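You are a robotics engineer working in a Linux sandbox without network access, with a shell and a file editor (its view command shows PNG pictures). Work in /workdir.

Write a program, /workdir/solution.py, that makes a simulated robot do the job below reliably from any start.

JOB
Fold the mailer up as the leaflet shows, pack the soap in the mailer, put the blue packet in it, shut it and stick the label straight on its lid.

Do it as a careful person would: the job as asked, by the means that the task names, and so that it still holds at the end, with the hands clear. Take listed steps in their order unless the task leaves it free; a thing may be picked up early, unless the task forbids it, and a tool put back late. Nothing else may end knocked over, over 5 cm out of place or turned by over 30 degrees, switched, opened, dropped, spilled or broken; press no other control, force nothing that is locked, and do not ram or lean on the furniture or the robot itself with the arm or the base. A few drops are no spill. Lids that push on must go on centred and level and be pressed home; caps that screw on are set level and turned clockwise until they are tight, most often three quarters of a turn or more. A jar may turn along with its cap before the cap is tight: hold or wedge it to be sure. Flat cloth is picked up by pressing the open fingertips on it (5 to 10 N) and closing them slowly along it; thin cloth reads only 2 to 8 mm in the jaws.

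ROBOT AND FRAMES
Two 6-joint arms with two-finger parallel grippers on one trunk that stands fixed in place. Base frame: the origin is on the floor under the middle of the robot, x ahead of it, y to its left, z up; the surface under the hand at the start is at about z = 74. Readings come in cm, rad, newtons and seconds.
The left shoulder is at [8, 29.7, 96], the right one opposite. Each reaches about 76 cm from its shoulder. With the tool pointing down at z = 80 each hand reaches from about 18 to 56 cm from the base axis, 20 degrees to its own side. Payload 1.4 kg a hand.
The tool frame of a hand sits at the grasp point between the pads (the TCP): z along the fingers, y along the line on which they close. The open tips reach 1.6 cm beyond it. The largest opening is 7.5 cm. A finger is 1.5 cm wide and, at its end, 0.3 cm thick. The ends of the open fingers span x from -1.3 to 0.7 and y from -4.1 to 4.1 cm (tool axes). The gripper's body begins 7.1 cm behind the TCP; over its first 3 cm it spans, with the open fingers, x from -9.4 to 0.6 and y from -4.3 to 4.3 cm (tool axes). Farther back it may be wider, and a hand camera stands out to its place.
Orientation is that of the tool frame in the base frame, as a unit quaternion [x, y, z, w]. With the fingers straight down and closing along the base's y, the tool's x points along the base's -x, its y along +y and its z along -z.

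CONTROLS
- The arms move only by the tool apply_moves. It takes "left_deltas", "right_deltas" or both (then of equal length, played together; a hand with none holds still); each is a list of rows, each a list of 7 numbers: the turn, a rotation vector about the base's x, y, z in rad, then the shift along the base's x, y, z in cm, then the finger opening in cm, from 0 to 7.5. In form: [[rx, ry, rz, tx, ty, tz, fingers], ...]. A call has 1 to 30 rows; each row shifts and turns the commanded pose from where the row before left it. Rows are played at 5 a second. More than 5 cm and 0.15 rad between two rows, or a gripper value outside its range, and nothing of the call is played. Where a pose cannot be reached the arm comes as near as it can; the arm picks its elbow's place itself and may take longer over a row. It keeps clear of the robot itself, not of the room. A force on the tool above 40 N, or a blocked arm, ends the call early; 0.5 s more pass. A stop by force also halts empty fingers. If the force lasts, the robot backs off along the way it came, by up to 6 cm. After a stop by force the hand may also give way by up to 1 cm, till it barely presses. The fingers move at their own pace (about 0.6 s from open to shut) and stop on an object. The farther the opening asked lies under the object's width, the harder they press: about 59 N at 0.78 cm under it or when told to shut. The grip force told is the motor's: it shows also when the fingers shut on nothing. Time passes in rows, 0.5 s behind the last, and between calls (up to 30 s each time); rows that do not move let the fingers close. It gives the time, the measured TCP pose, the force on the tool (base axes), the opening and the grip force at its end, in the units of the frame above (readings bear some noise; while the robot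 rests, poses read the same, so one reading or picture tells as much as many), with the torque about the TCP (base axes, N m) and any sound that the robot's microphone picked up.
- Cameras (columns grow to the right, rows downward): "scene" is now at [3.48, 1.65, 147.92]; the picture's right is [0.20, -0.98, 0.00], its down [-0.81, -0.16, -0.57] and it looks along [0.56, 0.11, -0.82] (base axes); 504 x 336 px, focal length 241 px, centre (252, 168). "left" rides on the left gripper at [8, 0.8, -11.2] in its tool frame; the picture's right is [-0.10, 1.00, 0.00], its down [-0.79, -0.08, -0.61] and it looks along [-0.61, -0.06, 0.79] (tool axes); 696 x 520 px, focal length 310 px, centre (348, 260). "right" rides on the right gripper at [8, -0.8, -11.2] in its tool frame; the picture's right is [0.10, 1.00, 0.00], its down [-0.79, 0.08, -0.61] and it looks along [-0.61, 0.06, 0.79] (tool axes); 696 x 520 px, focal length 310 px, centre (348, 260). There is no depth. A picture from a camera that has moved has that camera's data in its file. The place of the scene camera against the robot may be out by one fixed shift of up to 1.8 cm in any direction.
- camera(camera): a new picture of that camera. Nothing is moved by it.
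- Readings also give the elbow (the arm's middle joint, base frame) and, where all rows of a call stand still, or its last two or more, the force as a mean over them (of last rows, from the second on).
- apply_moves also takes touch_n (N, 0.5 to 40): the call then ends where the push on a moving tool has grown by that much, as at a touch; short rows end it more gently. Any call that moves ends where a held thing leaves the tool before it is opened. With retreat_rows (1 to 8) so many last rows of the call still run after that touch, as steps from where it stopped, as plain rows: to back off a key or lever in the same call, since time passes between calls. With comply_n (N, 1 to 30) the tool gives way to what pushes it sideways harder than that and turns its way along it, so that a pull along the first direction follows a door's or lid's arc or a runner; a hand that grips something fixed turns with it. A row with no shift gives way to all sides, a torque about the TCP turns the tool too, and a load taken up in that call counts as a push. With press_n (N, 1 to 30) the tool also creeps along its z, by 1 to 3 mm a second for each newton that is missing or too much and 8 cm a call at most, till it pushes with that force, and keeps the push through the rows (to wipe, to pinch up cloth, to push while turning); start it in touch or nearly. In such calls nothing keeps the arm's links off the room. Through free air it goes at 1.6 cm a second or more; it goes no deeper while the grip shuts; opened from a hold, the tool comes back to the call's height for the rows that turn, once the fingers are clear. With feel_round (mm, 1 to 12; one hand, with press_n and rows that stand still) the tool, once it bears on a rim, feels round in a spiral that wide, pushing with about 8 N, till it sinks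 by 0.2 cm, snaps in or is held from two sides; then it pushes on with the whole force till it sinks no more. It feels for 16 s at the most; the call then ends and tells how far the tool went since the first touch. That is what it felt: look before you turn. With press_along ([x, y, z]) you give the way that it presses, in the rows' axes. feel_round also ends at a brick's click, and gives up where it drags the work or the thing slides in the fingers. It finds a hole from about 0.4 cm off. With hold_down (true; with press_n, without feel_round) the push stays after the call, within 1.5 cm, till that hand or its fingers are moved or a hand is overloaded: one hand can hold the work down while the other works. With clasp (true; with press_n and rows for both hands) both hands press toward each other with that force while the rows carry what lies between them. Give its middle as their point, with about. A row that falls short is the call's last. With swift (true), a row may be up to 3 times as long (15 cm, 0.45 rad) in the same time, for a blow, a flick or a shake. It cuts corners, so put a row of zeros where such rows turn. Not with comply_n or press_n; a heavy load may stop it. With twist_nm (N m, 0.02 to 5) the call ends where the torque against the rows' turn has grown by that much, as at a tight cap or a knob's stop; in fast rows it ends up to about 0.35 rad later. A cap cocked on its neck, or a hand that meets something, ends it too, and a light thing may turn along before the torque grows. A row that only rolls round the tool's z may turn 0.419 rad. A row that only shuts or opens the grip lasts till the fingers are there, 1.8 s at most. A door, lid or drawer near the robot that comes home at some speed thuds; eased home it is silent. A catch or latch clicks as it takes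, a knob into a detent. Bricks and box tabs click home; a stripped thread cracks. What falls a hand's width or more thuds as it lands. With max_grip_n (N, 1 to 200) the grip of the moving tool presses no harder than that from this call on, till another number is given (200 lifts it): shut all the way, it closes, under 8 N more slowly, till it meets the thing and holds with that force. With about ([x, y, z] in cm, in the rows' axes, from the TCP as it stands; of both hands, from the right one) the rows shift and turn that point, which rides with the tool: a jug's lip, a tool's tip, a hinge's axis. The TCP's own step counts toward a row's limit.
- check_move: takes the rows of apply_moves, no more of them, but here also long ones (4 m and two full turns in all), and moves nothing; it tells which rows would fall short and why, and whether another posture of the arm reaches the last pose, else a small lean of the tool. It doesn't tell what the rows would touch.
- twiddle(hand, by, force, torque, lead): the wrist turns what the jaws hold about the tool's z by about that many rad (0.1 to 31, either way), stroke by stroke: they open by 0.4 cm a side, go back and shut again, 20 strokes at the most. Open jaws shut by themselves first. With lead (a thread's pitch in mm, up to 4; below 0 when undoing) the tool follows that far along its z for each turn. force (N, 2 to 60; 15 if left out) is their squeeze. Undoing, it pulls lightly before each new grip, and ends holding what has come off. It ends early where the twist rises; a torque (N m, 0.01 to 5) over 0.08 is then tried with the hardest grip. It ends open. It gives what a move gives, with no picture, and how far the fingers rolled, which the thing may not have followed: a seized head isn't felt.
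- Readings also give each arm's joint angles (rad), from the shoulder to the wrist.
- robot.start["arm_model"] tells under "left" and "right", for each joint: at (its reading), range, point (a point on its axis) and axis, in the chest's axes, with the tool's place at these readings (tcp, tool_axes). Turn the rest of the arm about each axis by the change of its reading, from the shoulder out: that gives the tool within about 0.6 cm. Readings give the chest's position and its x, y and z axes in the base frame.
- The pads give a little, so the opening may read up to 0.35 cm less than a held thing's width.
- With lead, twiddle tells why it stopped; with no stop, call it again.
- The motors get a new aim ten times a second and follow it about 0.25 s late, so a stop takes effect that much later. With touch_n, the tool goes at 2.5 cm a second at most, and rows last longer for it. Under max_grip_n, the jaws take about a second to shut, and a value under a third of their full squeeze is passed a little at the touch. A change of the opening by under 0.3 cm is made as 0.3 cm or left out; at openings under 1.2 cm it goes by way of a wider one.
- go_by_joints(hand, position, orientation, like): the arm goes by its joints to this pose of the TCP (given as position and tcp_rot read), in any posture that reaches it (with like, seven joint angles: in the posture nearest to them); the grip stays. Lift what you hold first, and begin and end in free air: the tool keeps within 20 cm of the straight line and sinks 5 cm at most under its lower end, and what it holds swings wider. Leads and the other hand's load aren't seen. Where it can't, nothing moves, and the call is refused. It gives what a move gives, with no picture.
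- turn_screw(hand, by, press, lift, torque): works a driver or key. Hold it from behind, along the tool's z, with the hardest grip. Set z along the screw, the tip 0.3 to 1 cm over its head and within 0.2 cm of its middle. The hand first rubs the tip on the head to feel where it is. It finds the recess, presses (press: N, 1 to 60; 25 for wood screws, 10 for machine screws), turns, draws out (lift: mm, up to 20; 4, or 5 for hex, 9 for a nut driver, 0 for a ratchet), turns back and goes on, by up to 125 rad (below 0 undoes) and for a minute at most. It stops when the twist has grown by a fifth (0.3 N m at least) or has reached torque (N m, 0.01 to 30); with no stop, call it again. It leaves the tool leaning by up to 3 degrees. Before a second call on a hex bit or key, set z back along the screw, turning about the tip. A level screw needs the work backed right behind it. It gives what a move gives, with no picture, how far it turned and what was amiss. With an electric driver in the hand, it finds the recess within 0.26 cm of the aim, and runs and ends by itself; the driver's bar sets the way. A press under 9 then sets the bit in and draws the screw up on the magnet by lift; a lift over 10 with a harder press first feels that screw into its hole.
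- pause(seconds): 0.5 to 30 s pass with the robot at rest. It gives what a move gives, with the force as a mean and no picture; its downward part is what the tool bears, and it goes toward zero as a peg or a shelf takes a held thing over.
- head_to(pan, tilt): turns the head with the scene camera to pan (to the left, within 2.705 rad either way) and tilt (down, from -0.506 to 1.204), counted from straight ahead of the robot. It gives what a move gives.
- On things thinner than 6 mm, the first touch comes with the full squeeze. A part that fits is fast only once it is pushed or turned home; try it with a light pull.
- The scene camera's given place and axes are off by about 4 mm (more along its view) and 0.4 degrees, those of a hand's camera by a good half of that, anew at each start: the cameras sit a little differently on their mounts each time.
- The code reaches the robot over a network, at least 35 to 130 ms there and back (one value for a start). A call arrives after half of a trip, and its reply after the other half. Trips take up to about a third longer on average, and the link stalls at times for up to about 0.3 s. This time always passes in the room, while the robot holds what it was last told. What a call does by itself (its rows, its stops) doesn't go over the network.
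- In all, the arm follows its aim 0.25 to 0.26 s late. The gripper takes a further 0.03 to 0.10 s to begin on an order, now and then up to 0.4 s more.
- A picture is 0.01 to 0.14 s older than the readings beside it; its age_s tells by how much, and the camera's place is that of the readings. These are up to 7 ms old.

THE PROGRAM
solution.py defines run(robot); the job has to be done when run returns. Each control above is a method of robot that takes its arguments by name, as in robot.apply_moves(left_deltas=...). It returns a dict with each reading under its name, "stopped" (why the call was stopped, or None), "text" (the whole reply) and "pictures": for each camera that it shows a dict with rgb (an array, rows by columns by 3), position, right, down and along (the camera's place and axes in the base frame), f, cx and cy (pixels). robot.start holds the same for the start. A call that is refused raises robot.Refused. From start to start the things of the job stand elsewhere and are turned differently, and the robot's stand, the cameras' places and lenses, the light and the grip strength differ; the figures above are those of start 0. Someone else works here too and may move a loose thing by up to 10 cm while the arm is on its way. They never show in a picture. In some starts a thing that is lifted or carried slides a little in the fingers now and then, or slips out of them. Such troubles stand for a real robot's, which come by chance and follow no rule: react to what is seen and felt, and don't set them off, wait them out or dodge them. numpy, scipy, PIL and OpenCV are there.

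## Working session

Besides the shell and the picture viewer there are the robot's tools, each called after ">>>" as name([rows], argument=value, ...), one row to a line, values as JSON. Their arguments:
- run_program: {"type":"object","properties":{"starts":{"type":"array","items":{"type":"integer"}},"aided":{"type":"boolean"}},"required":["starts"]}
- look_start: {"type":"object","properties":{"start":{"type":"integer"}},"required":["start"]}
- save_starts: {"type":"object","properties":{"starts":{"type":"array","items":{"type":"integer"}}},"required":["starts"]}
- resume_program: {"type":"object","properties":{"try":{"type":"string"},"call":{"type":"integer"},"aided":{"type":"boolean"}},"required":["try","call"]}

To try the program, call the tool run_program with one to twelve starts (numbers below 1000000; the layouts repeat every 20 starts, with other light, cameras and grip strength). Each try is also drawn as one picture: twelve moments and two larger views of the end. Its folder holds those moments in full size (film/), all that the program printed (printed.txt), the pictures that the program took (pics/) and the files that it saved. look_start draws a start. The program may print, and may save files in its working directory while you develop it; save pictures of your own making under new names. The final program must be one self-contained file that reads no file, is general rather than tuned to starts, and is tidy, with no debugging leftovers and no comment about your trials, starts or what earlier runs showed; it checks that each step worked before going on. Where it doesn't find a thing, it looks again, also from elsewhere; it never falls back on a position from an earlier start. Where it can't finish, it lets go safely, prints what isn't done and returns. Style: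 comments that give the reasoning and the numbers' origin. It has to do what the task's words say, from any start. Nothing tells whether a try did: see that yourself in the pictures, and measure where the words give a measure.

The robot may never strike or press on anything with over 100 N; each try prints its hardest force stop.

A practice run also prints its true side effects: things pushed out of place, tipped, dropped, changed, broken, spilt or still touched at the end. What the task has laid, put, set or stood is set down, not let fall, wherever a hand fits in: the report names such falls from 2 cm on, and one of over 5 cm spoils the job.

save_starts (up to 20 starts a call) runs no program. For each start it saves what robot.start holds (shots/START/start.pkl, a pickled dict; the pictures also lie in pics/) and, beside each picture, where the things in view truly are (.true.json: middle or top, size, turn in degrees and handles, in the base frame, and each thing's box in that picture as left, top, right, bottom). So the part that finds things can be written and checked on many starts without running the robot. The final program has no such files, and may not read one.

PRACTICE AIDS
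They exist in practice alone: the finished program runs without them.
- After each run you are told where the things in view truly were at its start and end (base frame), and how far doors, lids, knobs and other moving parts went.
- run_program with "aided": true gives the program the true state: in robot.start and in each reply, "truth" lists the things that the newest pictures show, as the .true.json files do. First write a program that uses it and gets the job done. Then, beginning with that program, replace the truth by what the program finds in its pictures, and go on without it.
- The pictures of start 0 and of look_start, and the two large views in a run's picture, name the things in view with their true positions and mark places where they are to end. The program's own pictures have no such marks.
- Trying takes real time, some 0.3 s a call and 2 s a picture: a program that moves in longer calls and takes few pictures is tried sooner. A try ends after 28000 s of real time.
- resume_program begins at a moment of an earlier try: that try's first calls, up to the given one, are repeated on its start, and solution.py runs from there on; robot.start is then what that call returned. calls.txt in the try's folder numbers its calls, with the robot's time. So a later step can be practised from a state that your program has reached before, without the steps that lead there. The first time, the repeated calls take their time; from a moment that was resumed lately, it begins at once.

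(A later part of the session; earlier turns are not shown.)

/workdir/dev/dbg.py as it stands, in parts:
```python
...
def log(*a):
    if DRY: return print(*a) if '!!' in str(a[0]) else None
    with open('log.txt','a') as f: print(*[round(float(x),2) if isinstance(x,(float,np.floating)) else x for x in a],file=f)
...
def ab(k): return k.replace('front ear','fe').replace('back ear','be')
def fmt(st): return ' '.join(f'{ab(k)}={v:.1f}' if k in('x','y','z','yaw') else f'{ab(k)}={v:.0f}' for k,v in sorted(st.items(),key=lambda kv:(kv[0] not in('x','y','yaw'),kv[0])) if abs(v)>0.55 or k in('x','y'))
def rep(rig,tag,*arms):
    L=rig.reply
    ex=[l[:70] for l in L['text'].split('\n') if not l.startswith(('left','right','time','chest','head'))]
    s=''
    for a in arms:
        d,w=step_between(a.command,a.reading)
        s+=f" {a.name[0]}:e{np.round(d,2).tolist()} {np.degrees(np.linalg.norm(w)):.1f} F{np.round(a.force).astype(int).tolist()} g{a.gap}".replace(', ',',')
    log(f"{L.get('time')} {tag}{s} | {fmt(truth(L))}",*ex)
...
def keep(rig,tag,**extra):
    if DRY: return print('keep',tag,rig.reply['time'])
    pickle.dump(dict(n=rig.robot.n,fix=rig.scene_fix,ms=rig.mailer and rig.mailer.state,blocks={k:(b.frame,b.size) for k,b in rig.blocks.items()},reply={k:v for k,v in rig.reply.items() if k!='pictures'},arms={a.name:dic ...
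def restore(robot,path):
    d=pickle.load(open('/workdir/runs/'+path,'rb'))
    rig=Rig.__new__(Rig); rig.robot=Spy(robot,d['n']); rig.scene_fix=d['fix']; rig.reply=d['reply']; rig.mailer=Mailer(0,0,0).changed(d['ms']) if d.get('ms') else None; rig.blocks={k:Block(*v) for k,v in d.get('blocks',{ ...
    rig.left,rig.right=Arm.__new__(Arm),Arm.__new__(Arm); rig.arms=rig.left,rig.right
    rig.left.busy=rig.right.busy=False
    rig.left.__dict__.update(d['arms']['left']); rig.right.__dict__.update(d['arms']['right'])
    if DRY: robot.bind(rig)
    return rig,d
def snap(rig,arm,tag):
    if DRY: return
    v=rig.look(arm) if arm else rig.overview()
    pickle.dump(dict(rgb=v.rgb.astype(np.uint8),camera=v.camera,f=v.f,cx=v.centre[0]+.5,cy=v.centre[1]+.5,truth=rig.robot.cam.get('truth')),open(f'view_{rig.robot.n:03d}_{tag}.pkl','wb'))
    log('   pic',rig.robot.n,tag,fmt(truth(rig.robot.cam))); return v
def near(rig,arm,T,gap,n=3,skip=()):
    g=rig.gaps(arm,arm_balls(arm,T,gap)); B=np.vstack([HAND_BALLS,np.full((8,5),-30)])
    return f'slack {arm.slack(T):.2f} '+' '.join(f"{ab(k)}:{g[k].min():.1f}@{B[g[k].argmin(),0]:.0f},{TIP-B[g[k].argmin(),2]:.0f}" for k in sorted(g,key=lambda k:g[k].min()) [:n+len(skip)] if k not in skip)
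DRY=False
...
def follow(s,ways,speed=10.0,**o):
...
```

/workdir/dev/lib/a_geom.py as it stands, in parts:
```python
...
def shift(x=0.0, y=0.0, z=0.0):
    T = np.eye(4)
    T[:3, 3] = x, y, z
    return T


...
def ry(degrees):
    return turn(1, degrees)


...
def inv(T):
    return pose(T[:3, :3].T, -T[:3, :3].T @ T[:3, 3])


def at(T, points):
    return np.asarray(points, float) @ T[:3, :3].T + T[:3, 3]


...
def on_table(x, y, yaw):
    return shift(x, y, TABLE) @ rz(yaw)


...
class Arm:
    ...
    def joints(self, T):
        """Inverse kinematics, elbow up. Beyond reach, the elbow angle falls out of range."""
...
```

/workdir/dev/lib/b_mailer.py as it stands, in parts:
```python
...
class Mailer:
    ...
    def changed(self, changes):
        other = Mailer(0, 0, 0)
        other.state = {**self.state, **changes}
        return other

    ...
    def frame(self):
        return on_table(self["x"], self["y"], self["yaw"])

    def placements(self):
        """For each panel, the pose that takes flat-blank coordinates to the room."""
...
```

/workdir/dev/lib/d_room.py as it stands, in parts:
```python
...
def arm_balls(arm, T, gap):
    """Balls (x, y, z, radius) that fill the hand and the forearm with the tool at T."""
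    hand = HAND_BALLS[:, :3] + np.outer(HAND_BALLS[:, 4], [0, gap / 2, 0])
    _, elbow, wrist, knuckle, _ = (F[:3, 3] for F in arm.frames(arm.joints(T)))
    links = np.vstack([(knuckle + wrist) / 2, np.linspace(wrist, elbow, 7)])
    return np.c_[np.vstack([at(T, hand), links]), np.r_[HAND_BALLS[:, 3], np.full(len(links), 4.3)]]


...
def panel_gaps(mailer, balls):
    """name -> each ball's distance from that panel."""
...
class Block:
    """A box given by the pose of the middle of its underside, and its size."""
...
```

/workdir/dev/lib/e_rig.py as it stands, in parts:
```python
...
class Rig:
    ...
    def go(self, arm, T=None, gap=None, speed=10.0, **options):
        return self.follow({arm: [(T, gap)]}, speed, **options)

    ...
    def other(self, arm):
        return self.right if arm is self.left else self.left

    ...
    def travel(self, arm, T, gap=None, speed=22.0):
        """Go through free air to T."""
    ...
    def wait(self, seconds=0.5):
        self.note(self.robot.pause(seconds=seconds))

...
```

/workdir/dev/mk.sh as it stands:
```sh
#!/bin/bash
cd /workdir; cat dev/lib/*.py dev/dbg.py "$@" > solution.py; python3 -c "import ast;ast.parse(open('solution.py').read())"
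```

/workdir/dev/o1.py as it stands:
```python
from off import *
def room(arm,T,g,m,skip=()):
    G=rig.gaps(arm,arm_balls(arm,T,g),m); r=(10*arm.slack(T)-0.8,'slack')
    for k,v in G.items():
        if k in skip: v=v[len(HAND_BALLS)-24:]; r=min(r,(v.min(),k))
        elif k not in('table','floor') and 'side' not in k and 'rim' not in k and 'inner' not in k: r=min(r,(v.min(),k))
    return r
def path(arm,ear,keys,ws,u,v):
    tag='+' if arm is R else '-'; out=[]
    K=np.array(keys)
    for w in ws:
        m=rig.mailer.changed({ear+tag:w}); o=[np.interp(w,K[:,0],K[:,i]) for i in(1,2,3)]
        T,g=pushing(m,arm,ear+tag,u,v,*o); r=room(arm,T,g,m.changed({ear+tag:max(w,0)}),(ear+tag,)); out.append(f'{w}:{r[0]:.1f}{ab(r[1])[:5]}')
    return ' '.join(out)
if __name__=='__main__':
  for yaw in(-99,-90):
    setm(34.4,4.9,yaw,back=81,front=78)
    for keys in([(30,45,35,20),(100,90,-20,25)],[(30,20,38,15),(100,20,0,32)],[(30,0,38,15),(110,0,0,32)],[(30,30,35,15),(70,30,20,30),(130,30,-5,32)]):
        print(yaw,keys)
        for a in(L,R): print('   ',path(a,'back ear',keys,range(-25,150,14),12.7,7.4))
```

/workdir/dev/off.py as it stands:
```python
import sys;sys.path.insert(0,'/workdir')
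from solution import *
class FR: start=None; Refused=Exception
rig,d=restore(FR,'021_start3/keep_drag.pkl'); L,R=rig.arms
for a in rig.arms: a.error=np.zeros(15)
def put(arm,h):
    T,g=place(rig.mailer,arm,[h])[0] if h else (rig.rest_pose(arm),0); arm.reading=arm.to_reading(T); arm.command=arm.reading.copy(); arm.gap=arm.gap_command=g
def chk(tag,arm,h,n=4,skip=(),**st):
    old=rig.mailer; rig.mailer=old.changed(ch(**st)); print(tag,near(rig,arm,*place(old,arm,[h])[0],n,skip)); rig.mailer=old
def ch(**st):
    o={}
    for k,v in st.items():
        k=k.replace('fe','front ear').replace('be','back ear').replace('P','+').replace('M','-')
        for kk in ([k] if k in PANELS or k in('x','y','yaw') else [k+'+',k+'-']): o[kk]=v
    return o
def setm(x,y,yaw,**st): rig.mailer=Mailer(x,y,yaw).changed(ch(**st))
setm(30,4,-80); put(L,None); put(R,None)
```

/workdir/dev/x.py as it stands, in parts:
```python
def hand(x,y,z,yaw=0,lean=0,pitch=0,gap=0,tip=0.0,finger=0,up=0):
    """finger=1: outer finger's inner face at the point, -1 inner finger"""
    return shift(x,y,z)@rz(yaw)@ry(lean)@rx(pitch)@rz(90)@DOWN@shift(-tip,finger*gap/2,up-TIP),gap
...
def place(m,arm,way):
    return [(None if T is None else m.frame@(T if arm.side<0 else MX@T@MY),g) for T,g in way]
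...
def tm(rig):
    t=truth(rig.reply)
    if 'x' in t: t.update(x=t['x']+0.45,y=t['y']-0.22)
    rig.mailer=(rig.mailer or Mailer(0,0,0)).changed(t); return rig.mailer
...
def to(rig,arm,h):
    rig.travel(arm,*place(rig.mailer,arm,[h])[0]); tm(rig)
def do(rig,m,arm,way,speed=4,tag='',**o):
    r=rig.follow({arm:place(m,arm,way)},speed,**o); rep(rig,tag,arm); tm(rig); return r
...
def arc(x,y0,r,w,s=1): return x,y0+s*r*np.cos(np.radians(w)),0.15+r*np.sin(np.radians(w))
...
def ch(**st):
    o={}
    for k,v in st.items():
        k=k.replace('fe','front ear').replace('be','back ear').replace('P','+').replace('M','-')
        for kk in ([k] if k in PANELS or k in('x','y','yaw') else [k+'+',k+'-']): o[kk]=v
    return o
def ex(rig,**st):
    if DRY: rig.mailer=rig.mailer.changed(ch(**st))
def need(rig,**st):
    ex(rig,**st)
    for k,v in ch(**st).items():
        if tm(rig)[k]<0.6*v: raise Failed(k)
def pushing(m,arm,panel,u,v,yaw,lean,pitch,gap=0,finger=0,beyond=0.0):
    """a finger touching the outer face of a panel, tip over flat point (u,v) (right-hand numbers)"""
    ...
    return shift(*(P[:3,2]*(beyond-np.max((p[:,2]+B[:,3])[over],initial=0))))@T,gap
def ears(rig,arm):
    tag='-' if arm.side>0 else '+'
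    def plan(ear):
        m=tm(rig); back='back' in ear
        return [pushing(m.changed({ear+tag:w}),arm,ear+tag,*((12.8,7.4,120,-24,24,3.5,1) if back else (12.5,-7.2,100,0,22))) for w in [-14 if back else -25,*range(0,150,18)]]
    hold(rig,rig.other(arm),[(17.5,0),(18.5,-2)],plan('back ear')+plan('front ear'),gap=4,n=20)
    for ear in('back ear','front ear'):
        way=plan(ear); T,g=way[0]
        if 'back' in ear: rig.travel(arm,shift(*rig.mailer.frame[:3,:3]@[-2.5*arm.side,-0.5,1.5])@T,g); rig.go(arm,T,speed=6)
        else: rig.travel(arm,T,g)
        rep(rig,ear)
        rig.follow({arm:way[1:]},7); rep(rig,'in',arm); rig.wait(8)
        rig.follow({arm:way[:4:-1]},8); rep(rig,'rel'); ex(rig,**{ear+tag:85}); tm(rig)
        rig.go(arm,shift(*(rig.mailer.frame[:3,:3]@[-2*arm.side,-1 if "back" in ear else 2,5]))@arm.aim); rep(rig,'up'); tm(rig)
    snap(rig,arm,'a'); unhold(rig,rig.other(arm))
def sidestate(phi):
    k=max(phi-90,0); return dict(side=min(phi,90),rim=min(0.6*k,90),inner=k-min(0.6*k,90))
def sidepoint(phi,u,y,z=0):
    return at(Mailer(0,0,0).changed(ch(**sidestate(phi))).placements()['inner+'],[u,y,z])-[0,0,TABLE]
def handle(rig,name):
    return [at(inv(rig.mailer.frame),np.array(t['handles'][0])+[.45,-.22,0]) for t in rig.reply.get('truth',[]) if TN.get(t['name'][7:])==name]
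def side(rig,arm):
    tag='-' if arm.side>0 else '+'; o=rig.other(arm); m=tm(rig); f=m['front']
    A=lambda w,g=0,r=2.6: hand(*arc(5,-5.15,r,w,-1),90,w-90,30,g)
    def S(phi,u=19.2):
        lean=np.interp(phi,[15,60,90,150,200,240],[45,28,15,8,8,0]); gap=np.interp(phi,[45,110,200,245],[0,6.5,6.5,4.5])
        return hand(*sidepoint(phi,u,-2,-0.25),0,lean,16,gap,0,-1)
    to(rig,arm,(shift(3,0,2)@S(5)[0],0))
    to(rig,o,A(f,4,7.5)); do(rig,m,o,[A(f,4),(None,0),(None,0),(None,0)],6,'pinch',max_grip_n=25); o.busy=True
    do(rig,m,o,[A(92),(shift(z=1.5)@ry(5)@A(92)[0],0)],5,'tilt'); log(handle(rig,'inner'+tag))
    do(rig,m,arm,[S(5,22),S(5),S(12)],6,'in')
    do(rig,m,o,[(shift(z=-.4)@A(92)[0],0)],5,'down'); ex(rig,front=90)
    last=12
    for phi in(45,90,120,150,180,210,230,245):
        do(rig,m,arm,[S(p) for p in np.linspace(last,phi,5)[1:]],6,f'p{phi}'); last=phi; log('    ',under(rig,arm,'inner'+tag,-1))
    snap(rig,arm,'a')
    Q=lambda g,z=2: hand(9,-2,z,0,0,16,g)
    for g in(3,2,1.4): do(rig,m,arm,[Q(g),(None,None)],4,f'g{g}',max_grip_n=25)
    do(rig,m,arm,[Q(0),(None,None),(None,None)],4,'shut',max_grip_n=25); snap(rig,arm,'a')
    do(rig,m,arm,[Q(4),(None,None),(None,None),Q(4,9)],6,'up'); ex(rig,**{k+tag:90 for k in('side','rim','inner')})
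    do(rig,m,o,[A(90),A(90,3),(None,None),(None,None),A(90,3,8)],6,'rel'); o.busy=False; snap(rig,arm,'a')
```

```bash
cd /workdir; dev/mk.sh dev/x.py; cd dev; cat > o2.py <<'E'
from o1 import *
setm(34.8,4.7,-99.6,back=81,front=73)
for o in((120,-24,24),(110,-22,26),(100,-22,28)):
  for arm,tag in((L,'-'),(R,'+')):
    T,g=pushing(rig.mailer.changed({'back ear'+tag:-14}),arm,'back ear'+tag,12.8,7.4,*o,3.5,1)
    for d in([0,0,0],[1,-.5,1],[2,-1,2.5],[2.5,-.5,1.5]):
        S=shift(*rig.mailer.frame[:3,:3]@[-d[0]*arm.side,d[1],d[2]])@T
        print(o,arm.name,d,arm.joints(S),near(rig,arm,S,g,2))
E
python3 o2.py
```

```text
(120, -24, 24) left [0, 0, 0] [ 0.18  0.58  2.06  0.35  1.   -2.13] slack -0.07 wing-:-0.2@-3,6 be-:0.0@-0,0
(120, -24, 24) left [1, -0.5, 1] [ 0.15  0.54  2.08  0.4   1.   -2.16] slack -0.11 wing-:0.4@-3,6 be-:0.9@-1,1
(120, -24, 24) left [2, -1, 2.5] [ 0.12  0.49  2.08  0.46  1.   -2.2 ] slack -0.14 wing-:1.2@-3,4 be-:1.4@-1,0
(120, -24, 24) left [2.5, -0.5, 1.5] [ 0.11  0.53  2.06  0.45  1.   -2.22] slack -0.16 wing-:1.2@-4,5 be-:1.4@-1,0
(120, -24, 24) right [0, 0, 0] [ 0.5   0.46  2.33 -0.12  1.21 -1.43] slack 0.63 wing+:-0.2@-3,6 be+:0.0@-0,0
(120, -24, 24) right [1, -0.5, 1] [ 0.48  0.4   2.37 -0.09  1.21 -1.45] slack 0.61 wing+:0.4@-3,6 be+:0.9@-1,1
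(120, -24, 24) right [2, -1, 2.5] [ 0.47  0.32  2.4  -0.03  1.2  -1.46] slack 0.60 wing+:1.2@-3,4 be+:1.4@-1,0
(120, -24, 24) right [2.5, -0.5, 1.5] [ 0.44  0.36  2.4  -0.07  1.19 -1.49] slack 0.57 wing+:1.2@-4,5 be+:1.4@-1,0
(110, -22, 26) left [0, 0, 0] [ 0.2   0.55  2.12  0.26  1.02 -1.91] slack 0.14 wing-:-0.5@-3,6 side-:0.1@1,0
(110, -22, 26) left [1, -0.5, 1] [ 0.17  0.51  2.13  0.31  1.02 -1.95] slack 0.11 wing-:0.2@-3,6 be-:0.9@-1,1
(110, -22, 26) left [2, -1, 2.5] [ 0.14  0.45  2.13  0.38  1.01 -1.98] slack 0.08 wing-:0.9@-3,4 be-:1.4@-1,0
(110, -22, 26) left [2.5, -0.5, 1.5] [ 0.13  0.5   2.11  0.36  1.01 -2.  ] slack 0.06 wing-:0.8@-4,5 be-:1.3@-1,0
(110, -22, 26) right [0, 0, 0] [ 0.53  0.45  2.34 -0.16  1.27 -1.23] slack 0.72 wing+:-0.5@-3,6 side+:0.1@1,0
(110, -22, 26) right [1, -0.5, 1] [ 0.51  0.39  2.38 -0.13  1.26 -1.25] slack 0.68 wing+:0.2@-3,6 be+:0.9@-1,1
(110, -22, 26) right [2, -1, 2.5] [ 0.5   0.31  2.41 -0.08  1.25 -1.26] slack 0.65 wing+:0.9@-3,4 be+:1.4@-1,0
(110, -22, 26) right [2.5, -0.5, 1.5] [ 0.47  0.35  2.41 -0.11  1.24 -1.28] slack 0.64 wing+:0.8@-4,5 be+:1.3@-1,0
(100, -22, 28) left [0, 0, 0] [ 0.22  0.5   2.22  0.11  1.04 -1.7 ] slack 0.35 wing-:-0.2@-3,5 side-:0.2@1,0
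(100, -22, 28) left [1, -0.5, 1] [ 0.19  0.46  2.23  0.15  1.03 -1.74] slack 0.32 wing-:0.5@-3,5 be-:0.5@-1,1
(100, -22, 28) left [2, -1, 2.5] [ 0.16  0.4   2.23  0.23  1.02 -1.77] slack 0.29 wing-:1.2@-3,4 be-:1.3@-1,0
(100, -22, 28) left [2.5, -0.5, 1.5] [ 0.14  0.45  2.21  0.21  1.02 -1.79] slack 0.27 wing-:1.0@-4,5 be-:1.1@-1,0
(100, -22, 28) right [0, 0, 0] [ 0.57  0.44  2.39 -0.26  1.35 -1.04] slack 0.66 wing+:-0.2@-3,5 side+:0.2@1,0
(100, -22, 28) right [1, -0.5, 1] [ 0.56  0.37  2.43 -0.23  1.34 -1.05] slack 0.62 wing+:0.5@-3,5 be+:0.5@-1,1
(100, -22, 28) right [2, -1, 2.5] [ 0.54  0.29  2.46 -0.18  1.33 -1.06] slack 0.59 wing+:1.2@-3,4 be+:1.3@-1,0
(100, -22, 28) right [2.5, -0.5, 1.5] [ 0.52  0.33  2.47 -0.22  1.32 -1.08] slack 0.59 wing+:1.0@-4,5 be+:1.1@-1,0
```

```bash
cd /workdir; sed -i "s/(12.8,7.4,120,-24,24,3.5,1)/(12.8,7.9,110+arm.side*(m['yaw']+90),-23,26,3,1)/; s/\[-2.5\*arm.side,-0.5,1.5\]/[-2*arm.side,-1,2.5]/" dev/x.py; dev/dry
```

```text
Traceback (most recent call last):
  File "/workdir/solution.py", line 713, in travel
    way = self.route(arm, T, gap)
  File "/workdir/solution.py", line 666, in route
    raise Failed(f"the {name} is in the {arm.name} hand's way")
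solution.Failed: the trunk is in the right hand's way
During handling of the above exception, another exception occurred:
Traceback (most recent call last):
  File "<string>", line 2, in <module>
    import solution as s; s.DRY=True; s.run(s.Fake())
  File "/workdir/solution.py", line 1050, in run
    side(rig,R); keep(rig,'side1'); need(rig,innerP=90)
  File "/workdir/solution.py", line 1032, in side
    to(rig,arm,(shift(3,0,2)@S(5)[0],0))
  File "/workdir/solution.py", line 936, in to
    rig.travel(arm,*place(rig.mailer,arm,[h])[0]); tm(rig)
  File "/workdir/solution.py", line 719, in travel
    way = self.route(arm, T, gap)
  File "/workdir/solution.py", line 666, in route
    raise Failed(f"the {name} is in the {arm.name} hand's way")
solution.Failed: the trunk is in the right hand's way
keep ears 84
```

```bash
cd /workdir; python3 - <<'E'
s=open('dev/x.py').read()
i=s.index('    def S(phi,u=19.2)'); j=s.index("    for phi in(45,90")
s=s[:i]+'''    def S(phi,u=19.2):
        lean=np.interp(phi,[0,60,90,150,200,240],[52,28,15,8,8,0]); gap=np.interp(phi,[50,110,200,245],[0,6.5,6.5,4.5])
        return hand(*sidepoint(phi,u,-2,np.interp(phi,[0,110],[-1.6,-0.25])),0,lean,np.interp(phi,[0,120],[3,16]),gap,0,-1)
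    def tilted(t,h): return shift(x=-20)@ry(-t)@shift(x=20)@h[0],h[1]
    def tilto(t,h): return shift(x=20)@ry(t)@shift(x=-20)@h[0],h[1]
    to(rig,o,A(f,4,7.5)); do(rig,m,o,[A(f,4),(None,0),(None,0),(None,0)],6,'pinch',max_grip_n=25); o.busy=True
    to(rig,arm,tilted(13,S(0,23)))
    do(rig,m,o,[tilto(13,A(f-3))],5,'tilt'); log(handle(rig,'inner'+tag),tilted(13,(shift(18.7,0,0),0))[0][:3,3]); snap(rig,arm,'a')
    do(rig,m,arm,[tilted(13,S(-3)),tilted(13,S(12))],6,'in')
    rig.follow({arm:place(m,arm,[tilted(13*(1-k),S(12+48*k)) for k in(.25,.5,.75,1)]),o:place(m,o,[tilto(13-14.5*k,A(f+(90-f)*k)) for k in(.25,.5,.75,1)])},6); rep(rig,'down',o,arm); ex(rig,front=90)
    last=60
'''+s[j:].replace('(45,90,','(90,')
open('dev/x.py','w').write(s)
E
dev/dry
```

```text
keep ears 84
   !! right trunk -0.2 side:to(rig,arm,tilted(13,S(0,23)))
   !! right trunk -0.6 side:do(rig,m,arm,[tilted(13,S(-3)),tilted(13
   !! right trunk -0.7 side:do(rig,m,arm,[S(p) for p in np.linspace(
   !! right trunk -0.9 side:do(rig,m,arm,[S(p) for p in np.linspace(
   !! right trunk -0.8 side:do(rig,m,arm,[S(p) for p in np.linspace(
   !! right trunk -0.8 side:do(rig,m,arm,[S(p) for p in np.linspace(
   !! right trunk -0.8 side:for g in(3,2,1.4): do(rig,m,arm,[Q(g),(N
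   !! right trunk -0.8 side:for g in(3,2,1.4): do(rig,m,arm,[Q(g),(N
   !! right trunk -0.8 side:for g in(3,2,1.4): do(rig,m,arm,[Q(g),(N
   !! right trunk -0.8 side:do(rig,m,arm,[Q(0),(None,None),(None,Non
   !! right trunk -0.8 side:do(rig,m,arm,[Q(4),(None,None),(None,Non
keep side1 121
keep side2 158
```

```bash
cd /workdir; sed -i "s/^    to(rig,arm,tilted(13,S(0,23)))/    m=m.changed(dict(x=37,y=4,yaw=-90-3*arm.side)); do(rig,m,o,[A(f)],6,'carry'); ex(rig,x=37,y=4,yaw=m['yaw'])\n&/" dev/x.py; dev/dry
```

```text
keep ears 84
keep side1 121
keep side2 159
```

>>> resume_program(try="032_start3", call=133, aided=true)

```text
start 3: the program crashed; ended at 431 s after 34 calls; force stops 0; side effects: none; picture: runs/033_start3/film.png
truly, at the start (base frame, cm): mailer middle [37.1, 0.1, 74.1], turned -84.0 degrees; soap middle [57.1, 25.3, 74.9], turned -99.0 degrees; mailer inside top [37.5, 0.1, 74.3], turned -84.0 degrees; blue packet middle [35.8, 36.7, 74.8], turned -66.0 degrees; label middle [54.3, -26.1, 81.5], turned -86.0 degrees; mailer right front ear middle [30.6, -11.9, 74.1], turned to -0.0 degrees (shut 90.0, open 0.0); mailer right outer wall middle [38.3, -11.8, 74.1], turned to -0.0 degrees (shut 90.0, open 0.0); mailer front wall middle [29.3, -0.7, 74.1], turned to 0.0 degrees (shut 90.0, open 0.0); mailer right wall top middle [38.7, -14.8, 74.1], turned to -0.0 degrees (shut 90.0, open 0.0); mailer right inner wall middle [39.0, -17.7, 74.1], turned to 0.0 degrees (shut 90.0, open 0.0); mailer right back ear middle [45.9, -10.2, 74.1], turned to 0.0 degrees (shut 90.0, open 0.0); mailer left inner wall middle [35.2, 17.9, 74.1], turned to -0.0 degrees (shut 90.0, open 0.0); mailer back wall middle [44.8, 0.9, 74.1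], turned to -0.0 degrees (shut 90.0, open 0.0); mailer left wall top middle [35.5, 15.0, 74.1], turned to -0.0 degrees (shut 90.0, open 0.0); mailer left outer wall middle [35.8, 12.0, 74.1], turned to -0.0 degrees (shut 90.0, open 0.0); mailer left front ear middle [28.3, 10.4, 74.1], turned to -0.0 degrees (shut 90.0, open 0.0)
truly, at the end (base frame, cm): mailer middle [38.0, 4.6, 74.2], turned -97.0 degrees; soap middle [57.1, 25.3, 74.9], turned -99.0 degrees; mailer inside top [38.4, 4.6, 74.3], turned -97.0 degrees; blue packet middle [35.8, 36.7, 74.8], turned -66.0 degrees; label middle [54.3, -26.1, 81.5], turned -86.0 degrees; mailer left inner wall middle [40.0, 22.4, 74.2], turned to 0.3 degrees (shut 90.0, open 0.0); mailer left wall top middle [39.7, 19.5, 74.2], turned to -0.2 degrees (shut 90.0, open 0.0); mailer left outer wall middle [39.3, 16.5, 74.2], turned to 0.0 degrees (shut 90.0, open 0.0); mailer right front ear middle [31.0, -5.9, 76.6], turned to -0.4 degrees (shut 90.0, open 0.0); mailer left front ear middle [33.7, 16.4, 76.6], turned to 4.7 degrees (shut 90.0, open 0.0); mailer left back ear middle [42.7, 13.4, 77.2], turned to 83.8 degrees (shut 90.0, open 0.0); mailer right wall top middle [36.3, -10.3, 74.2], turned to 0.9 degrees (shut 90.0, open 0.0); mailer right outer wall middle [36.6, -7.3, 74.2], turned to -0.0 degrees (shut 90.0, open 0.0); mailer right inner wall middle [35.9, -13.2, 74.2], turned to 0.2 degrees (shut 90.0, open 0.0); mailer right back ear middle [40.6, -4.9, 77.2], turned to 85.0 degrees (shut 90.0, open 0.0); mailer right lid wing middle [44.6, -6.3, 84.2], turned to 0.1 degrees (shut 90.0, open 0.0)
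truly, parts that move: mailer right front ear turns from 90 (shut) to 0 (open) degrees: -0 at the start, -5.5 to 4.7 on the way, -0.4 at the end; mailer right outer wall turns from 90 (shut) to 0 (open) degrees: -0 at the start, -0.3 to 4.2 on the way, -0 at the end; mailer front wall turns from 90 (shut) to 0 (open) degrees: 0 at the start, 0 to 128.5 on the way, 90.8 at the end; mailer right wall top turns from 90 (shut) to 0 (open) degrees: -0 at the start, -0.3 to 1 on the way, 0.9 at the end; mailer right inner wall turns from 90 (shut) to 0 (open) degrees: 0 at the start, 0 to 0.3 on the way, 0.2 at the end; mailer right back ear turns from 90 (shut) to 0 (open) degrees: 0 at the start, -5 to 144.1 on the way, 85 at the end; mailer left inner wall turns from 90 (shut) to 0 (open) degrees: -0 at the start, -0 to 1.1 on the way, 0.3 at the end; mailer back wall turns from 90 (shut) to 0 (open) degrees: -0 at the start, -0 to 125 on the way, 74.8 at the end
Traceback (most recent call last):
  File "solution.py", line 1052, in run
    need(rig,be=85,fe=85)
    ~~~~^^^^^^^^^^^^^^^^^
  File "solution.py", line 995, in need
    if tm(rig)[k]<0.6*v: raise Failed(k)
                         ^^^^^^^^^^^^^^^
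<run_path>.Failed: front ear+
```

```bash
cd /workdir; dev/lg 200 210
```

```text
runs/033_start3
343.4 press r:e[-0.01,0.0,-0.36] 0.7 F[-2,-1,20] g4.04 | x=34.4 y=4.9 yaw=-99.6 back=81 be+=-1 be-=-1 front=73 fe+=-1 lid=1 tuck=1
350.8 back ear | x=34.4 y=4.9 yaw=-99.7 be+=-1 be-=-1 fe+=-1 fe-=-1
353.4 in l:e[-0.03,0.2,-0.46] 0.5 F[-1,1,1] g3.0 | x=34.4 y=4.9 yaw=-99.4 back=73 be+=-1 be-=141 front=73 fe+=-1 fe-=-1 rim-=1
363.8 rel | x=34.4 y=4.9 yaw=-99.5 back=73 be+=-1 be-=84 fe+=-1 fe-=-1 inner-=1 rim-=1
365.0 up | x=34.4 y=4.9 yaw=-99.5 be+=-1 be-=84 fe+=-1 fe-=-1 inner-=1 rim-=1
367.4 front ear | x=34.4 y=4.9 yaw=-99.5 be+=-1 be-=84 front=73 fe+=-1 fe-=-1 inner-=1 rim-=1
370.3 in l:e[-0.54,0.85,-0.34] 2.3 F[0,1,1] g0.0 | x=35.3 y=4.8 yaw=-102.1 back=73 be+=-1 be-=84 front=105 fe+=-1 fe-=6 inner-=1 rim-=1
380.6 rel | x=35.6 y=4.7 yaw=-103.0 be+=-1 be-=84 front=96 fe+=-1 fe-=9 inner-=1 rim-=1
381.8 up | x=35.7 y=4.7 yaw=-103.2 be+=-1 be-=84 fe+=-1 fe-=5 inner-=1 rim-=1
   pic 149 a x=35.7 y=4.7 yaw=-103.2 be+=-1 be-=84 fe+=-1 fe-=5 inner-=1 rim-=1
383.1 unhold | x=35.7 y=4.7 yaw=-103.2 be+=-1 be-=84 fe+=-1 fe-=5 inner-=1 rim-=1
387.6 press l:e[-0.05,0.09,-0.56] 0.5 F[-2,0,20] g4.0 | x=35.7 y=4.7 yaw=-103.2 be+=-1 be-=84 fe+=-1 fe-=5
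398.4 back ear | x=35.7 y=4.7 yaw=-103.2 be+=-2 be-=84 fe+=-1 fe-=5
401.1 in r:e[-0.12,-0.44,-0.09] 0.7 F[-2,-2,1] g2.94 | x=35.7 y=4.7 yaw=-103.2 back=75 be+=144 be-=84 fe+=-1 fe-=5
411.4 rel | x=35.7 y=4.7 yaw=-103.2 be+=85 be-=84 fe+=-1 fe-=5
412.7 up | x=35.7 y=4.7 yaw=-103.2 be+=85 be-=84 fe+=-1 fe-=5
415.5 front ear | x=35.7 y=4.7 yaw=-103.2 be+=85 be-=84 front=76 fe+=-1 fe-=5
418.4 in r:e[-0.77,-0.63,-0.01] 2.1 F[-3,-2,1] g0.0 | x=37.7 y=4.6 yaw=-97.4 be+=85 be-=84 front=106 fe+=4 fe-=5 rim+=1
428.7 rel | x=37.9 y=4.6 yaw=-96.8 be+=85 be-=84 front=91 fe+=5 fe-=5 rim+=1
429.9 up | x=38.0 y=4.6 yaw=-96.6 be+=85 be-=84 fe-=5 rim+=1
   pic 166 a x=38.0 y=4.6 yaw=-96.6 be+=85 be-=84 fe-=5 rim+=1
431.1 unhold | x=38.0 y=4.6 yaw=-96.6 be+=85 be-=84 fe-=5 rim+=1
KEEP ears call 167
  File "solution.py", line 1052, in run
    need(rig,be=85,fe=85)
    ~~~~^^^^^^^^^^^^^^^^^
  File "solution.py", line 995, in need
    if tm(rig)[k]<0.6*v: raise Failed(k)
                         ^^^^^^^^^^^^^^^
<run_path>.Failed: front ear+
```

```bash
cd /workdir; dev/mk.sh dev/x.py; cd dev; cat > o2.py <<'E'
from o1 import *
setm(35,4.7,-92,back=81,front=73,be=85)
def lever(m,arm,ear,T,g):
    B=arm_balls(arm,T,g); d=panel_gaps(m,B)[ear]; p=at(inv(m.placements()[ear]),B[d<d.min()+0.08,:3]); k=np.argmin((np.abs(p[:,0])-8.98)/(np.abs(p[:,1])-5.15))
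    return f'{abs(p[k,0])-8.98:.1f}/{abs(p[k,1])-5.15:.1f}'
for o in((100,0,22),(90,-25,25),(90,-33,25),(110,-30,26),(110,-35,26),(110,-23,26),(70,-20,35),(90,-25,35),(45,0,40),(0,30,30)):
  for arm,tag in((R,'+'),):
    out=[]
    for w in(-20,0,15,30,60,90,120,140):
        m=rig.mailer.changed({'front ear'+tag:w}); T,g=pushing(m,arm,'front ear'+tag,13.0,-7.0,*o); r=room(arm,T,g,m,('front ear'+tag,))
        out.append(f"{w}:{lever(m,arm,'front ear'+tag,T,g)} {r[0]:.1f}{ab(r[1])[:3]} |")
    print(o,*out)
E
python3 o2.py
```

```text
(100, 0, 22) -20:4.0/4.3 1.2fro | 0:2.9/5.1 1.4fro | 15:3.4/4.1 1.8fro | 30:3.8/4.1 2.0fro | 60:4.4/4.1 2.9fro | 90:4.7/3.4 2.1be+ | 120:4.4/3.5 1.9be+ | 140:4.5/3.5 2.8fro |
(90, -25, 25) -20:5.0/3.6 -1.7tru | 0:3.3/4.4 -0.2tru | 15:3.4/4.4 0.7tru | 30:3.5/4.4 1.6tru | 60:3.7/4.4 1.5fro | 90:3.3/4.3 2.1fro | 120:3.7/4.3 2.1fro | 140:3.6/4.0 1.3fro |
(90, -33, 25) -20:5.1/3.6 -3.9tru | 0:4.5/3.1 -2.6tru | 15:3.3/4.4 -1.6tru | 30:3.3/4.4 -0.7tru | 60:3.4/4.4 0.8tru | 90:2.5/5.1 1.5fro | 120:3.4/4.2 1.5fro | 140:3.8/4.2 1.2fro |
(110, -30, 26) -20:5.0/3.5 -2.4tru | 0:5.0/2.8 -0.8tru | 15:4.6/3.1 0.4tru | 30:3.7/3.6 1.5tru | 60:3.6/2.4 1.8fro | 90:3.9/2.4 1.6fro | 120:2.8/5.2 1.6fro | 140:3.4/4.3 1.3fro |
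(110, -35, 26) -20:5.1/3.4 -3.4tru | 0:5.0/2.8 -1.8tru | 15:4.8/2.3 -0.9tru | 30:3.6/2.9 -0.0tru | 60:3.6/2.4 1.3tru | 90:3.5/4.4 1.2fro | 120:2.5/5.1 1.2fro | 140:2.9/5.1 1.0fro |
(110, -23, 26) -20:4.9/3.4 -1.6tru | 0:4.7/3.8 0.3tru | 15:4.2/4.1 1.4tru | 30:3.7/4.5 2.3fro | 60:3.8/4.5 2.1fro | 90:4.0/3.6 2.1fro | 120:3.4/4.4 2.1fro | 140:3.6/4.4 1.7fro |
(70, -20, 35) -20:3.5/4.4 -1.8tru | 0:3.6/4.4 -0.6tru | 15:3.7/4.4 0.4tru | 30:3.9/4.4 1.3tru | 60:3.3/4.4 2.1fro | 90:3.6/4.4 2.1fro | 120:4.0/4.4 1.4fro | 140:3.3/4.8 0.9fro |
(90, -25, 35) -20:4.8/3.7 -1.8tru | 0:4.2/3.3 -0.5tru | 15:3.8/3.6 0.4tru | 30:3.9/3.6 1.2tru | 60:3.8/2.5 2.1fro | 90:3.2/4.4 2.1fro | 120:3.5/4.4 1.9fro | 140:3.7/4.4 1.1fro |
(45, 0, 40) -20:3.9/4.3 -2.3tru | 0:4.3/4.3 -1.6tru | 15:4.4/3.4 -1.5tru | 30:4.6/3.4 -1.0tru | 60:4.2/3.6 0.4tru | 90:4.3/3.6 1.3tru | 120:4.0/4.1 1.2tru | 140:2.3/5.2 0.8tru |
(0, 30, 30) -20:4.5/4.0 -3.8tru | 0:4.6/3.3 -3.7tru | 15:4.8/3.3 -3.5tru | 30:4.9/3.3 -3.9tru | 60:4.7/2.2 -2.8tru | 90:3.5/2.0 -1.9tru | 120:3.5/2.5 -2.0tru | 140:3.0/4.5 -2.6tru |
```

```bash
cd /workdir; python3 - <<'E'
s=open('dev/x.py').read()
i=s.index('def ears('); j=s.index("def sidestate")
s=s[:i]+'''def A(w,g=0,r=2.6): return hand(*arc(5,-5.15,r,w,-1),90,w-90,30,g)
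def grab(rig,o,w,goal):
    m=tm(rig); f=m['front']
    to(rig,o,A(f,4,7.5)); do(rig,m,o,[A(f,4),(None,0),(None,0),(None,0)],6,'pinch',max_grip_n=25); o.busy=True
    m=m.changed(dict(zip(('x','y','yaw'),goal))); do(rig,m,o,[A(w),(shift(z=-.3)@A(w)[0],0)],6,'carry'); ex(rig,x=m['x'],y=m['y'],yaw=m['yaw'],front=w)
    return m
def letgo(rig,o,m,w):
    do(rig,m,o,[A(w),A(w,3),(None,None),(None,None),A(w,3,8)],6,'letgo'); o.busy=False
def ears(rig,arm):
    tag='-' if arm.side>0 else '+'
    def plan(ear):
        m=tm(rig); back='back' in ear
        return [pushing(m.changed({ear+tag:w}),arm,ear+tag,*((12.8,np.interp(w,[30,100],[7.9,6.3]),110+arm.side*(m['yaw']+90),np.interp(w,[30,100],[-23,-18]),np.interp(w,[30,100],[26,38]),np.interp(w,[30,70],[3,0]),1) if back else (12.8,-7.0,100,-10,26))) for w in [-14 if back else -22,*range(0,150,18)]]
    for ear in('back ear','front ear'):
        way=plan(ear); T,g=way[0]
        if 'back' in ear: rig.travel(arm,shift(*rig.mailer.frame[:3,:3]@[-2*arm.side,-1,2.5])@T,g); rig.go(arm,T,speed=6)
        else: rig.travel(arm,T,g)
        for k in(1,3,5,8): rig.follow({arm:way[k:k+(3 if k==5 else 2)]},7); rep(rig,ear,arm)
        rig.wait(8)
        rig.follow({arm:way[:4:-1]},8); ex(rig,**{ear+tag:85}); tm(rig)
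        rig.go(arm,shift(*(rig.mailer.frame[:3,:3]@[-2*arm.side,-1 if "back" in ear else 2,5]))@arm.aim); rep(rig,'up'); tm(rig)
    snap(rig,arm,'a')
'''+s[j:]
s=s.replace("def side(rig,arm):","def side(rig,arm,m):").replace("o=rig.other(arm); m=tm(rig); f=m['front']","o=rig.other(arm); f=75")
i=s.index("    A=lambda w,g=0,r=2.6"); j=s.index("    def S(phi"); s=s[:i]+s[j:]
i=s.index("    to(rig,o,A(f,4,7.5))",s.index('def tilto')); j=s.index("    to(rig,arm,tilted(13"); s=s[:i]+s[j:]
i=s.index("    do(rig,m,o,[A(90),A(90,3)"); s=s[:i]
open('dev/x.py','w').write(s)
d=open('dev/dbg.py').read()
d=d.replace("if abs(v)>0.55 or","if abs(v)>(0.25 if k=='z' else 2.5) or")
open('dev/dbg.py','w').write(d)
E
cat > dev/e.py <<'E'
def run(robot):
    rig,d=restore(robot,'032_start3/keep_back.pkl'); L,R=rig.arms
    m=grab(rig,R,78,(37,4,-90)); ears(rig,L); letgo(rig,R,m,78)
    m=grab(rig,L,78,(37,4,-90)); ears(rig,R); keep(rig,'ears')
    need(rig,be=85,fe=85)
    side(rig,R,m); letgo(rig,L,m,88); keep(rig,'side1'); need(rig,innerP=90)
    m=grab(rig,R,88,(37,4,-90)); side(rig,L,m); letgo(rig,R,m,88); keep(rig,'side2')
E
cat >> dev/dbg.py <<'E'
def guarded(f):
    def g(robot):
        try: f(robot)
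        except Exception:
            import traceback
            if DRY: raise
            log(''.join(traceback.format_exc().splitlines(True)[-6:]))
    return g
E
sed -i 's/^def run/@guarded\ndef run/' dev/e.py; dev/dry
```

```text
Traceback (most recent call last):
  File "<string>", line 2, in <module>
    import solution as s; s.DRY=True; s.run(s.Fake())
  File "/workdir/solution.py", line 921, in g
    try: f(robot)
  File "/workdir/solution.py", line 1063, in run
    m=grab(rig,R,78,(37,4,-90)); ears(rig,L); letgo(rig,R,m,78)
  File "/workdir/solution.py", line 1028, in ears
    if 'back' in ear: rig.travel(arm,shift(*rig.mailer.frame[:3,:3]@[-2*arm.side,-1,2.5])@T,g); rig.go(arm,T,speed=6)
  File "/workdir/solution.py", line 713, in travel
    way = self.route(arm, T, gap)
  File "/workdir/solution.py", line 704, in route
    raise Failed(f"no free way for the {arm.name} hand")
solution.Failed: no free way for the left hand
```

>>> resume_program(try="032_start3", call=133, aided=true)

```text
start 3: the program ran to its end; ended at 409 s after 25 calls; force stops 1, the hardest at 43 N; side effects: pk box left back ear is still touched; pk box left dust is still touched; picture: runs/034_start3/film.png
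truly, at the start (base frame, cm): mailer middle [37.1, 0.1, 74.1], turned -84.0 degrees; soap middle [57.1, 25.3, 74.9], turned -99.0 degrees; mailer inside top [37.5, 0.1, 74.3], turned -84.0 degrees; blue packet middle [35.8, 36.7, 74.8], turned -66.0 degrees; label middle [54.3, -26.1, 81.5], turned -86.0 degrees; mailer right front ear middle [30.6, -11.9, 74.1], turned to -0.0 degrees (shut 90.0, open 0.0); mailer right outer wall middle [38.3, -11.8, 74.1], turned to -0.0 degrees (shut 90.0, open 0.0); mailer front wall middle [29.3, -0.7, 74.1], turned to 0.0 degrees (shut 90.0, open 0.0); mailer right wall top middle [38.7, -14.8, 74.1], turned to -0.0 degrees (shut 90.0, open 0.0); mailer right inner wall middle [39.0, -17.7, 74.1], turned to 0.0 degrees (shut 90.0, open 0.0); mailer right back ear middle [45.9, -10.2, 74.1], turned to 0.0 degrees (shut 90.0, open 0.0); mailer left inner wall middle [35.2, 17.9, 74.1], turned to -0.0 degrees (shut 90.0, open 0.0); mailer back wall middle [44.8, 0.9, 74.1], turned to -0.0 degrees (shut 90.0, open 0.0); mailer left wall top middle [35.5, 15.0, 74.1], turned to -0.0 degrees (shut 90.0, open 0.0); mailer left outer wall middle [35.8, 12.0, 74.1], turned to -0.0 degrees (shut 90.0, open 0.0); mailer left front ear middle [28.3, 10.4, 74.1], turned to -0.0 degrees (shut 90.0, open 0.0)
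truly, at the end (base frame, cm): mailer middle [31.3, 4.2, 75.5], turned -77.0 degrees; soap middle [57.1, 25.3, 74.9], turned -99.0 degrees; mailer inside top [31.7, 4.3, 75.7], turned -77.0 degrees; blue packet middle [35.8, 36.7, 74.8], turned -66.0 degrees; label middle [54.3, -26.1, 81.5], turned -86.0 degrees; mailer left back ear middle [34.1, 15.9, 79.3], turned to -17.7 degrees (shut 90.0, open 0.0); mailer left wall top middle [27.9, 18.7, 77.2], turned to 0.3 degrees (shut 90.0, open 0.0); mailer left outer wall middle [28.6, 15.8, 76.9], turned to 0.8 degrees (shut 90.0, open 0.0); mailer left lid wing middle [35.0, 14.0, 86.7], turned to -31.2 degrees (shut 90.0, open 0.0); mailer left inner wall middle [27.2, 21.5, 77.6], turned to -0.0 degrees (shut 90.0, open 0.0); mailer left front ear middle [23.2, 13.5, 79.2], turned to -0.8 degrees (shut 90.0, open 0.0); mailer back wall middle [35.9, 5.0, 78.1], turned to 99.7 degrees (shut 90.0, open 0.0); mailer lid middle [36.3, 4.2, 85.6], turned to -16.6 degrees (shut 90.0, open 0.0); mailer front wall middle [25.7, 2.6, 78.0], turned to 76.3 degrees (shut 90.0, open 0.0); mailer tuck flap middle [37.3, 3.7, 92.8], turned to -1.4 degrees (shut 90.0, open 0.0); mailer right lid wing middle [38.6, -5.5, 84.6], turned to 0.1 degrees (shut 90.0, open 0.0)
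truly, parts that move: mailer right front ear turns from 90 (shut) to 0 (open) degrees: -0 at the start, -1.3 to 0.4 on the way, 0.4 at the end; mailer right outer wall turns from 90 (shut) to 0 (open) degrees: -0 at the start, -0 to 3.1 on the way, 2.6 at the end; mailer front wall turns from 90 (shut) to 0 (open) degrees: 0 at the start, 0 to 108.3 on the way, 76.3 at the end; mailer right wall top turns from 90 (shut) to 0 (open) degrees: -0 at the start, -0.2 to 3.2 on the way, 2.2 at the end; mailer right inner wall turns from 90 (shut) to 0 (open) degrees: 0 at the start, 0 to 0.2 on the way, 0.2 at the end; mailer right back ear turns from 90 (shut) to 0 (open) degrees: 0 at the start, -3.5 to 0 on the way, -1.4 at the end; mailer left inner wall turns from 90 (shut) to 0 (open) degrees: -0 at the start, -0 to -0 on the way, -0 at the end; mailer back wall turns from 90 (shut) to 0 (open) degrees: -0 at the start, -0 to 118.7 on the way, 99.7 at the end
```

```bash
cd /workdir; dev/lg 200 210
```

```text
runs/034_start3
353.1 pinch r:e[0.27,0.03,-0.03] 0.5 F[0,1,-1] g0.24 | x=34.7 y=4.9 yaw=-99.3 back=79 front=73
354.8 carry r:e[0.26,0.11,0.13] 0.6 F[-2,-3,5] g0.25 | x=36.9 y=4.1 yaw=-90.2 back=79 front=78
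362.2 back ear l:e[0.24,0.05,0.25] 0.7 F[2,1,0] g3.0 | x=36.8 y=4.4 yaw=-89.3 back=85 be-=7 front=79
363.7 back ear l:e[0.5,0.35,0.25] 1.9 F[2,0,-1] g1.06 | x=36.5 y=3.9 yaw=-89.0 back=104 be-=8 front=81 tilt=3 wing-=-13
365.0 back ear l:e[3.17,2.15,0.66] 10.0 F[4,18,11] g0.21 | x=36.7 y=2.8 yaw=-93.6 back=114 be-=-13 front=79 wing-=-32
366.6 back ear l:e[3.5,2.29,0.75] 10.6 F[6,20,8] g0.2 | x=37.4 y=1.2 yaw=-99.7 back=114 be-=-8 front=78 wing-=-27
378.7 up | x=35.3 y=4.5 yaw=-87.0 back=84 be-=-20 front=108 tilt=29 wing-=-29 z=2.6
385.3 front ear l:e[2.14,-1.51,0.76] 6.3 F[0,8,19] g0.21 | x=31.9 y=1.5 yaw=-74.1 back=108 be-=-20 front=84 wing-=-33 stops so far: 1
386.9 front ear l:e[1.43,-1.53,0.86] 5.7 F[-3,16,32] g0.2 | x=32.1 y=0.7 yaw=-79.7 back=106 be-=-16 front=85 wing-=-28 stops so far: 1
387.8 front ear l:e[0.0,0.0,0.0] 0.0 F[0,-2,9] g0.2 | x=32.3 y=0.4 yaw=-81.8 back=107 be-=-15 front=85 wing-=-25 stops so far: 2, the hardest at 43 N stopped in row 2 (left hand): the force on the tool passed i
389.3 front ear l:e[2.02,-1.67,1.41] 7.6 F[-1,24,26] g0.24 | x=33.1 y=-2.9 yaw=-87.9 back=108 be-=-10 front=83 wing-=-21 stops so far: 2, the hardest at 43 N
400.8 up | x=32.0 y=3.2 yaw=-76.0 back=94 be-=-19 front=89 tilt=7 wing-=-33 z=1.6 stops so far: 2, the hardest at 43 N
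   pic 156 a x=32.0 y=3.2 yaw=-76.0 back=94 be-=-19 front=89 tilt=7 wing-=-33 z=1.6
403.6 letgo r:e[-3.15,-3.6,-1.09] 12.2 F[1,0,-1] g2.99 | x=31.3 y=4.2 yaw=-77.0 be-=-18 front=76 side+=3 tilt=6 wing-=-31 z=1.4 stops so far: 2, the hardest at 43 N
    ~~~~~~~~~~^^^^^^^^^^^^^^^^^^^^^^^^^^^^^^^^^^^
  File "solution.py", line 719, in travel
    way = self.route(arm, T, gap)
  File "solution.py", line 666, in route
    raise Failed(f"the {name} is in the {arm.name} hand's way")
<run_path>.Failed: the trunk is in the left hand's way
```

```bash
cd /workdir; dev/mk.sh dev/x.py; cd dev; cat > o3.py <<'E'
from o1 import *
def lever(m,arm,ear,T,g):
    B=arm_balls(arm,T,g); d=panel_gaps(m,B)[ear]; p=at(inv(m.placements()[ear]),B[d<d.min()+0.15,:3]); k=np.argmin((np.abs(p[:,0])-8.98)/(np.abs(p[:,1])-5.15))
    return abs(p[k,0])-8.98,abs(p[k,1])-5.15
KW=[0,50,95,142]
def score(p,show=False,least=-9):
    worst=9; P=p.reshape(-1,3); tot=0
    for b,x,arm in((84,38,R),(78,38,L)):
        setm(x,5,-90,back=b,front=80,fe=85); tag='+' if arm is R else '-'
        rig.blocks=dict(feeder=Block(on_table(x,5-35,0),(40,12,7.5))); out=[]
        for w in (60,75,45,90,142,120,105,-15,0,15,30):
            m=rig.mailer.changed({'back ear'+tag:w}); o=[np.interp(w,KW,P[:,i]) for i in range(3)]
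            T,g=pushing(m,arm,'back ear'+tag,13.0,6.5,*o); r=room(arm,T,g,m.changed({'back ear'+tag:max(w,0)}),('back ear'+tag,))
            B=arm_balls(arm,T,g); r=min(r,((B[:,2]-B[:,3]).min()-74.3+1,'low'))
            a,h=lever(m,arm,'back ear'+tag,T,g)
            if 0<=w<=45 or w>=120: r=min(r,(1.5+3*(0.7-h/a),'lever'))
            out.append((w,f'{w}:{r[0]:.1f}{ab(r[1])[:4]} {h/a:.1f}|')); worst=min(worst,r[0]); tot+=min(r[0],1.5)
            if worst+0.7<least: return -9
        if show: print(*[s for _,s in sorted(out)])
    return worst+tot/50-0.002*np.abs(np.diff(P,axis=0)).sum()
rng=np.random.default_rng(int(sys.argv[1]))
p=np.array([[0,42,15,0,45,25,0,15,35,20,0,35],[0,45,15,-20,50,20,-20,45,25,0,30,30]][int(sys.argv[1])],float); s=score(p)
for k in range(1500):
    q=p+rng.normal(size=12)*([8,4,4]*4)*(rng.random(12)<.3); t=score(q,least=s)
    if t>s: p,s=q,t
print(p.round().reshape(-1,3).tolist(),s); score(p,True)
E
(python3 o3.py 0 & python3 o3.py 1; wait)
```

```text
[[6.0, 43.0, 22.0], [6.0, 43.0, 22.0], [5.0, 44.0, 24.0], [-5.0, 35.0, 28.0]] 0.8685847766542624
-15:1.6low 0.7| 0:1.8low 0.6| 15:1.9low 0.5| 30:2.0low 0.5| 45:2.1low 0.4| 60:2.2low 0.4| 75:1.7fe+ 0.3| 90:1.1fe+ 0.4| 105:0.5wing 0.6| 120:0.4fe+ 0.6| 142:0.4fe+ 0.5|
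-15:1.3low 0.7| 0:1.6low 0.5| 15:1.9low 0.4| 30:2.1low 0.4| 45:2.4low 0.4| 60:2.5low 0.4| 75:2.0fe- 0.3| 90:1.3fe- 0.4| 105:0.7fe- 0.6| 120:0.7fe- 0.6| 142:0.7fe- 0.6|
[[5.0, 35.0, 29.0], [6.0, 34.0, 29.0], [7.0, 20.0, 26.0], [16.0, -1.0, 32.0]] 0.8121495000148136
-15:1.5low 0.8| 0:1.6leve 0.7| 15:1.8low 0.6| 30:2.0low 0.5| 45:2.1low 0.4| 60:1.5wing 0.4| 75:0.6wing 0.4| 90:0.5wing 0.7| 105:0.4fe+ 1.1| 120:0.4fe+ 1.0| 142:0.6wing 0.9|
-15:1.1low 0.8| 0:1.4low 0.6| 15:1.8low 0.5| 30:2.1low 0.4| 45:2.3low 0.4| 60:2.0wing 0.3| 75:1.5wing 0.4| 90:0.9fe- 0.7| 105:0.8fe- 1.0| 120:0.7leve 1.0| 142:1.8lid 0.6|
```

```bash
cd /workdir/dev; sed "s/back ear/front ear/g; s/13.0,6.5/13.0,-6.5/; s/,fe=85//; s/^p=np.array.*;/p=np.array([[20,43,10]*4,[45,30,25]*4][int(sys.argv[1])],float);/; s/range(1500)/range(500)/" o3.py > o4.py; (python3 o4.py 0 & python3 o4.py 1; wait)
```

```text
[[39.0, 27.0, 18.0], [27.0, 28.0, 23.0], [22.0, 28.0, 28.0], [23.0, 31.0, 27.0]] 1.754196599579189
-15:1.2low 1.2| 0:1.3leve 0.8| 15:1.3leve 0.8| 30:1.5leve 0.7| 45:1.9leve 0.6| 60:2.4low 0.6| 75:2.1wing 0.5| 90:1.9wing 0.5| 105:1.5wing 0.6| 120:1.4wing 0.6| 142:1.2wing 0.6|
-15:1.2low 1.2| 0:1.3leve 0.8| 15:1.3leve 0.8| 30:1.5leve 0.7| 45:1.9leve 0.6| 60:2.4low 0.6| 75:2.5low 0.5| 90:2.6low 0.5| 105:2.6low 0.6| 120:1.9leve 0.6| 142:1.5fron 0.6|
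[[37.0, 28.0, 16.0], [9.0, 39.0, 17.0], [9.0, 40.0, 21.0], [13.0, 43.0, 24.0]] 1.730958543817199
-15:1.2low 1.1| 0:1.3leve 0.8| 15:1.5leve 0.7| 30:2.0leve 0.5| 45:2.3leve 0.4| 60:2.5low 0.4| 75:2.3wing 0.4| 90:1.8wing 0.4| 105:1.6wing 0.4| 120:1.7wing 0.4| 142:1.6fron 0.6|
-15:1.2low 1.1| 0:1.3leve 0.8| 15:1.5leve 0.7| 30:2.0leve 0.5| 45:2.3leve 0.4| 60:2.5low 0.4| 75:2.6low 0.4| 90:2.6low 0.4| 105:2.6low 0.4| 120:2.3leve 0.4| 142:1.6fron 0.6|
```

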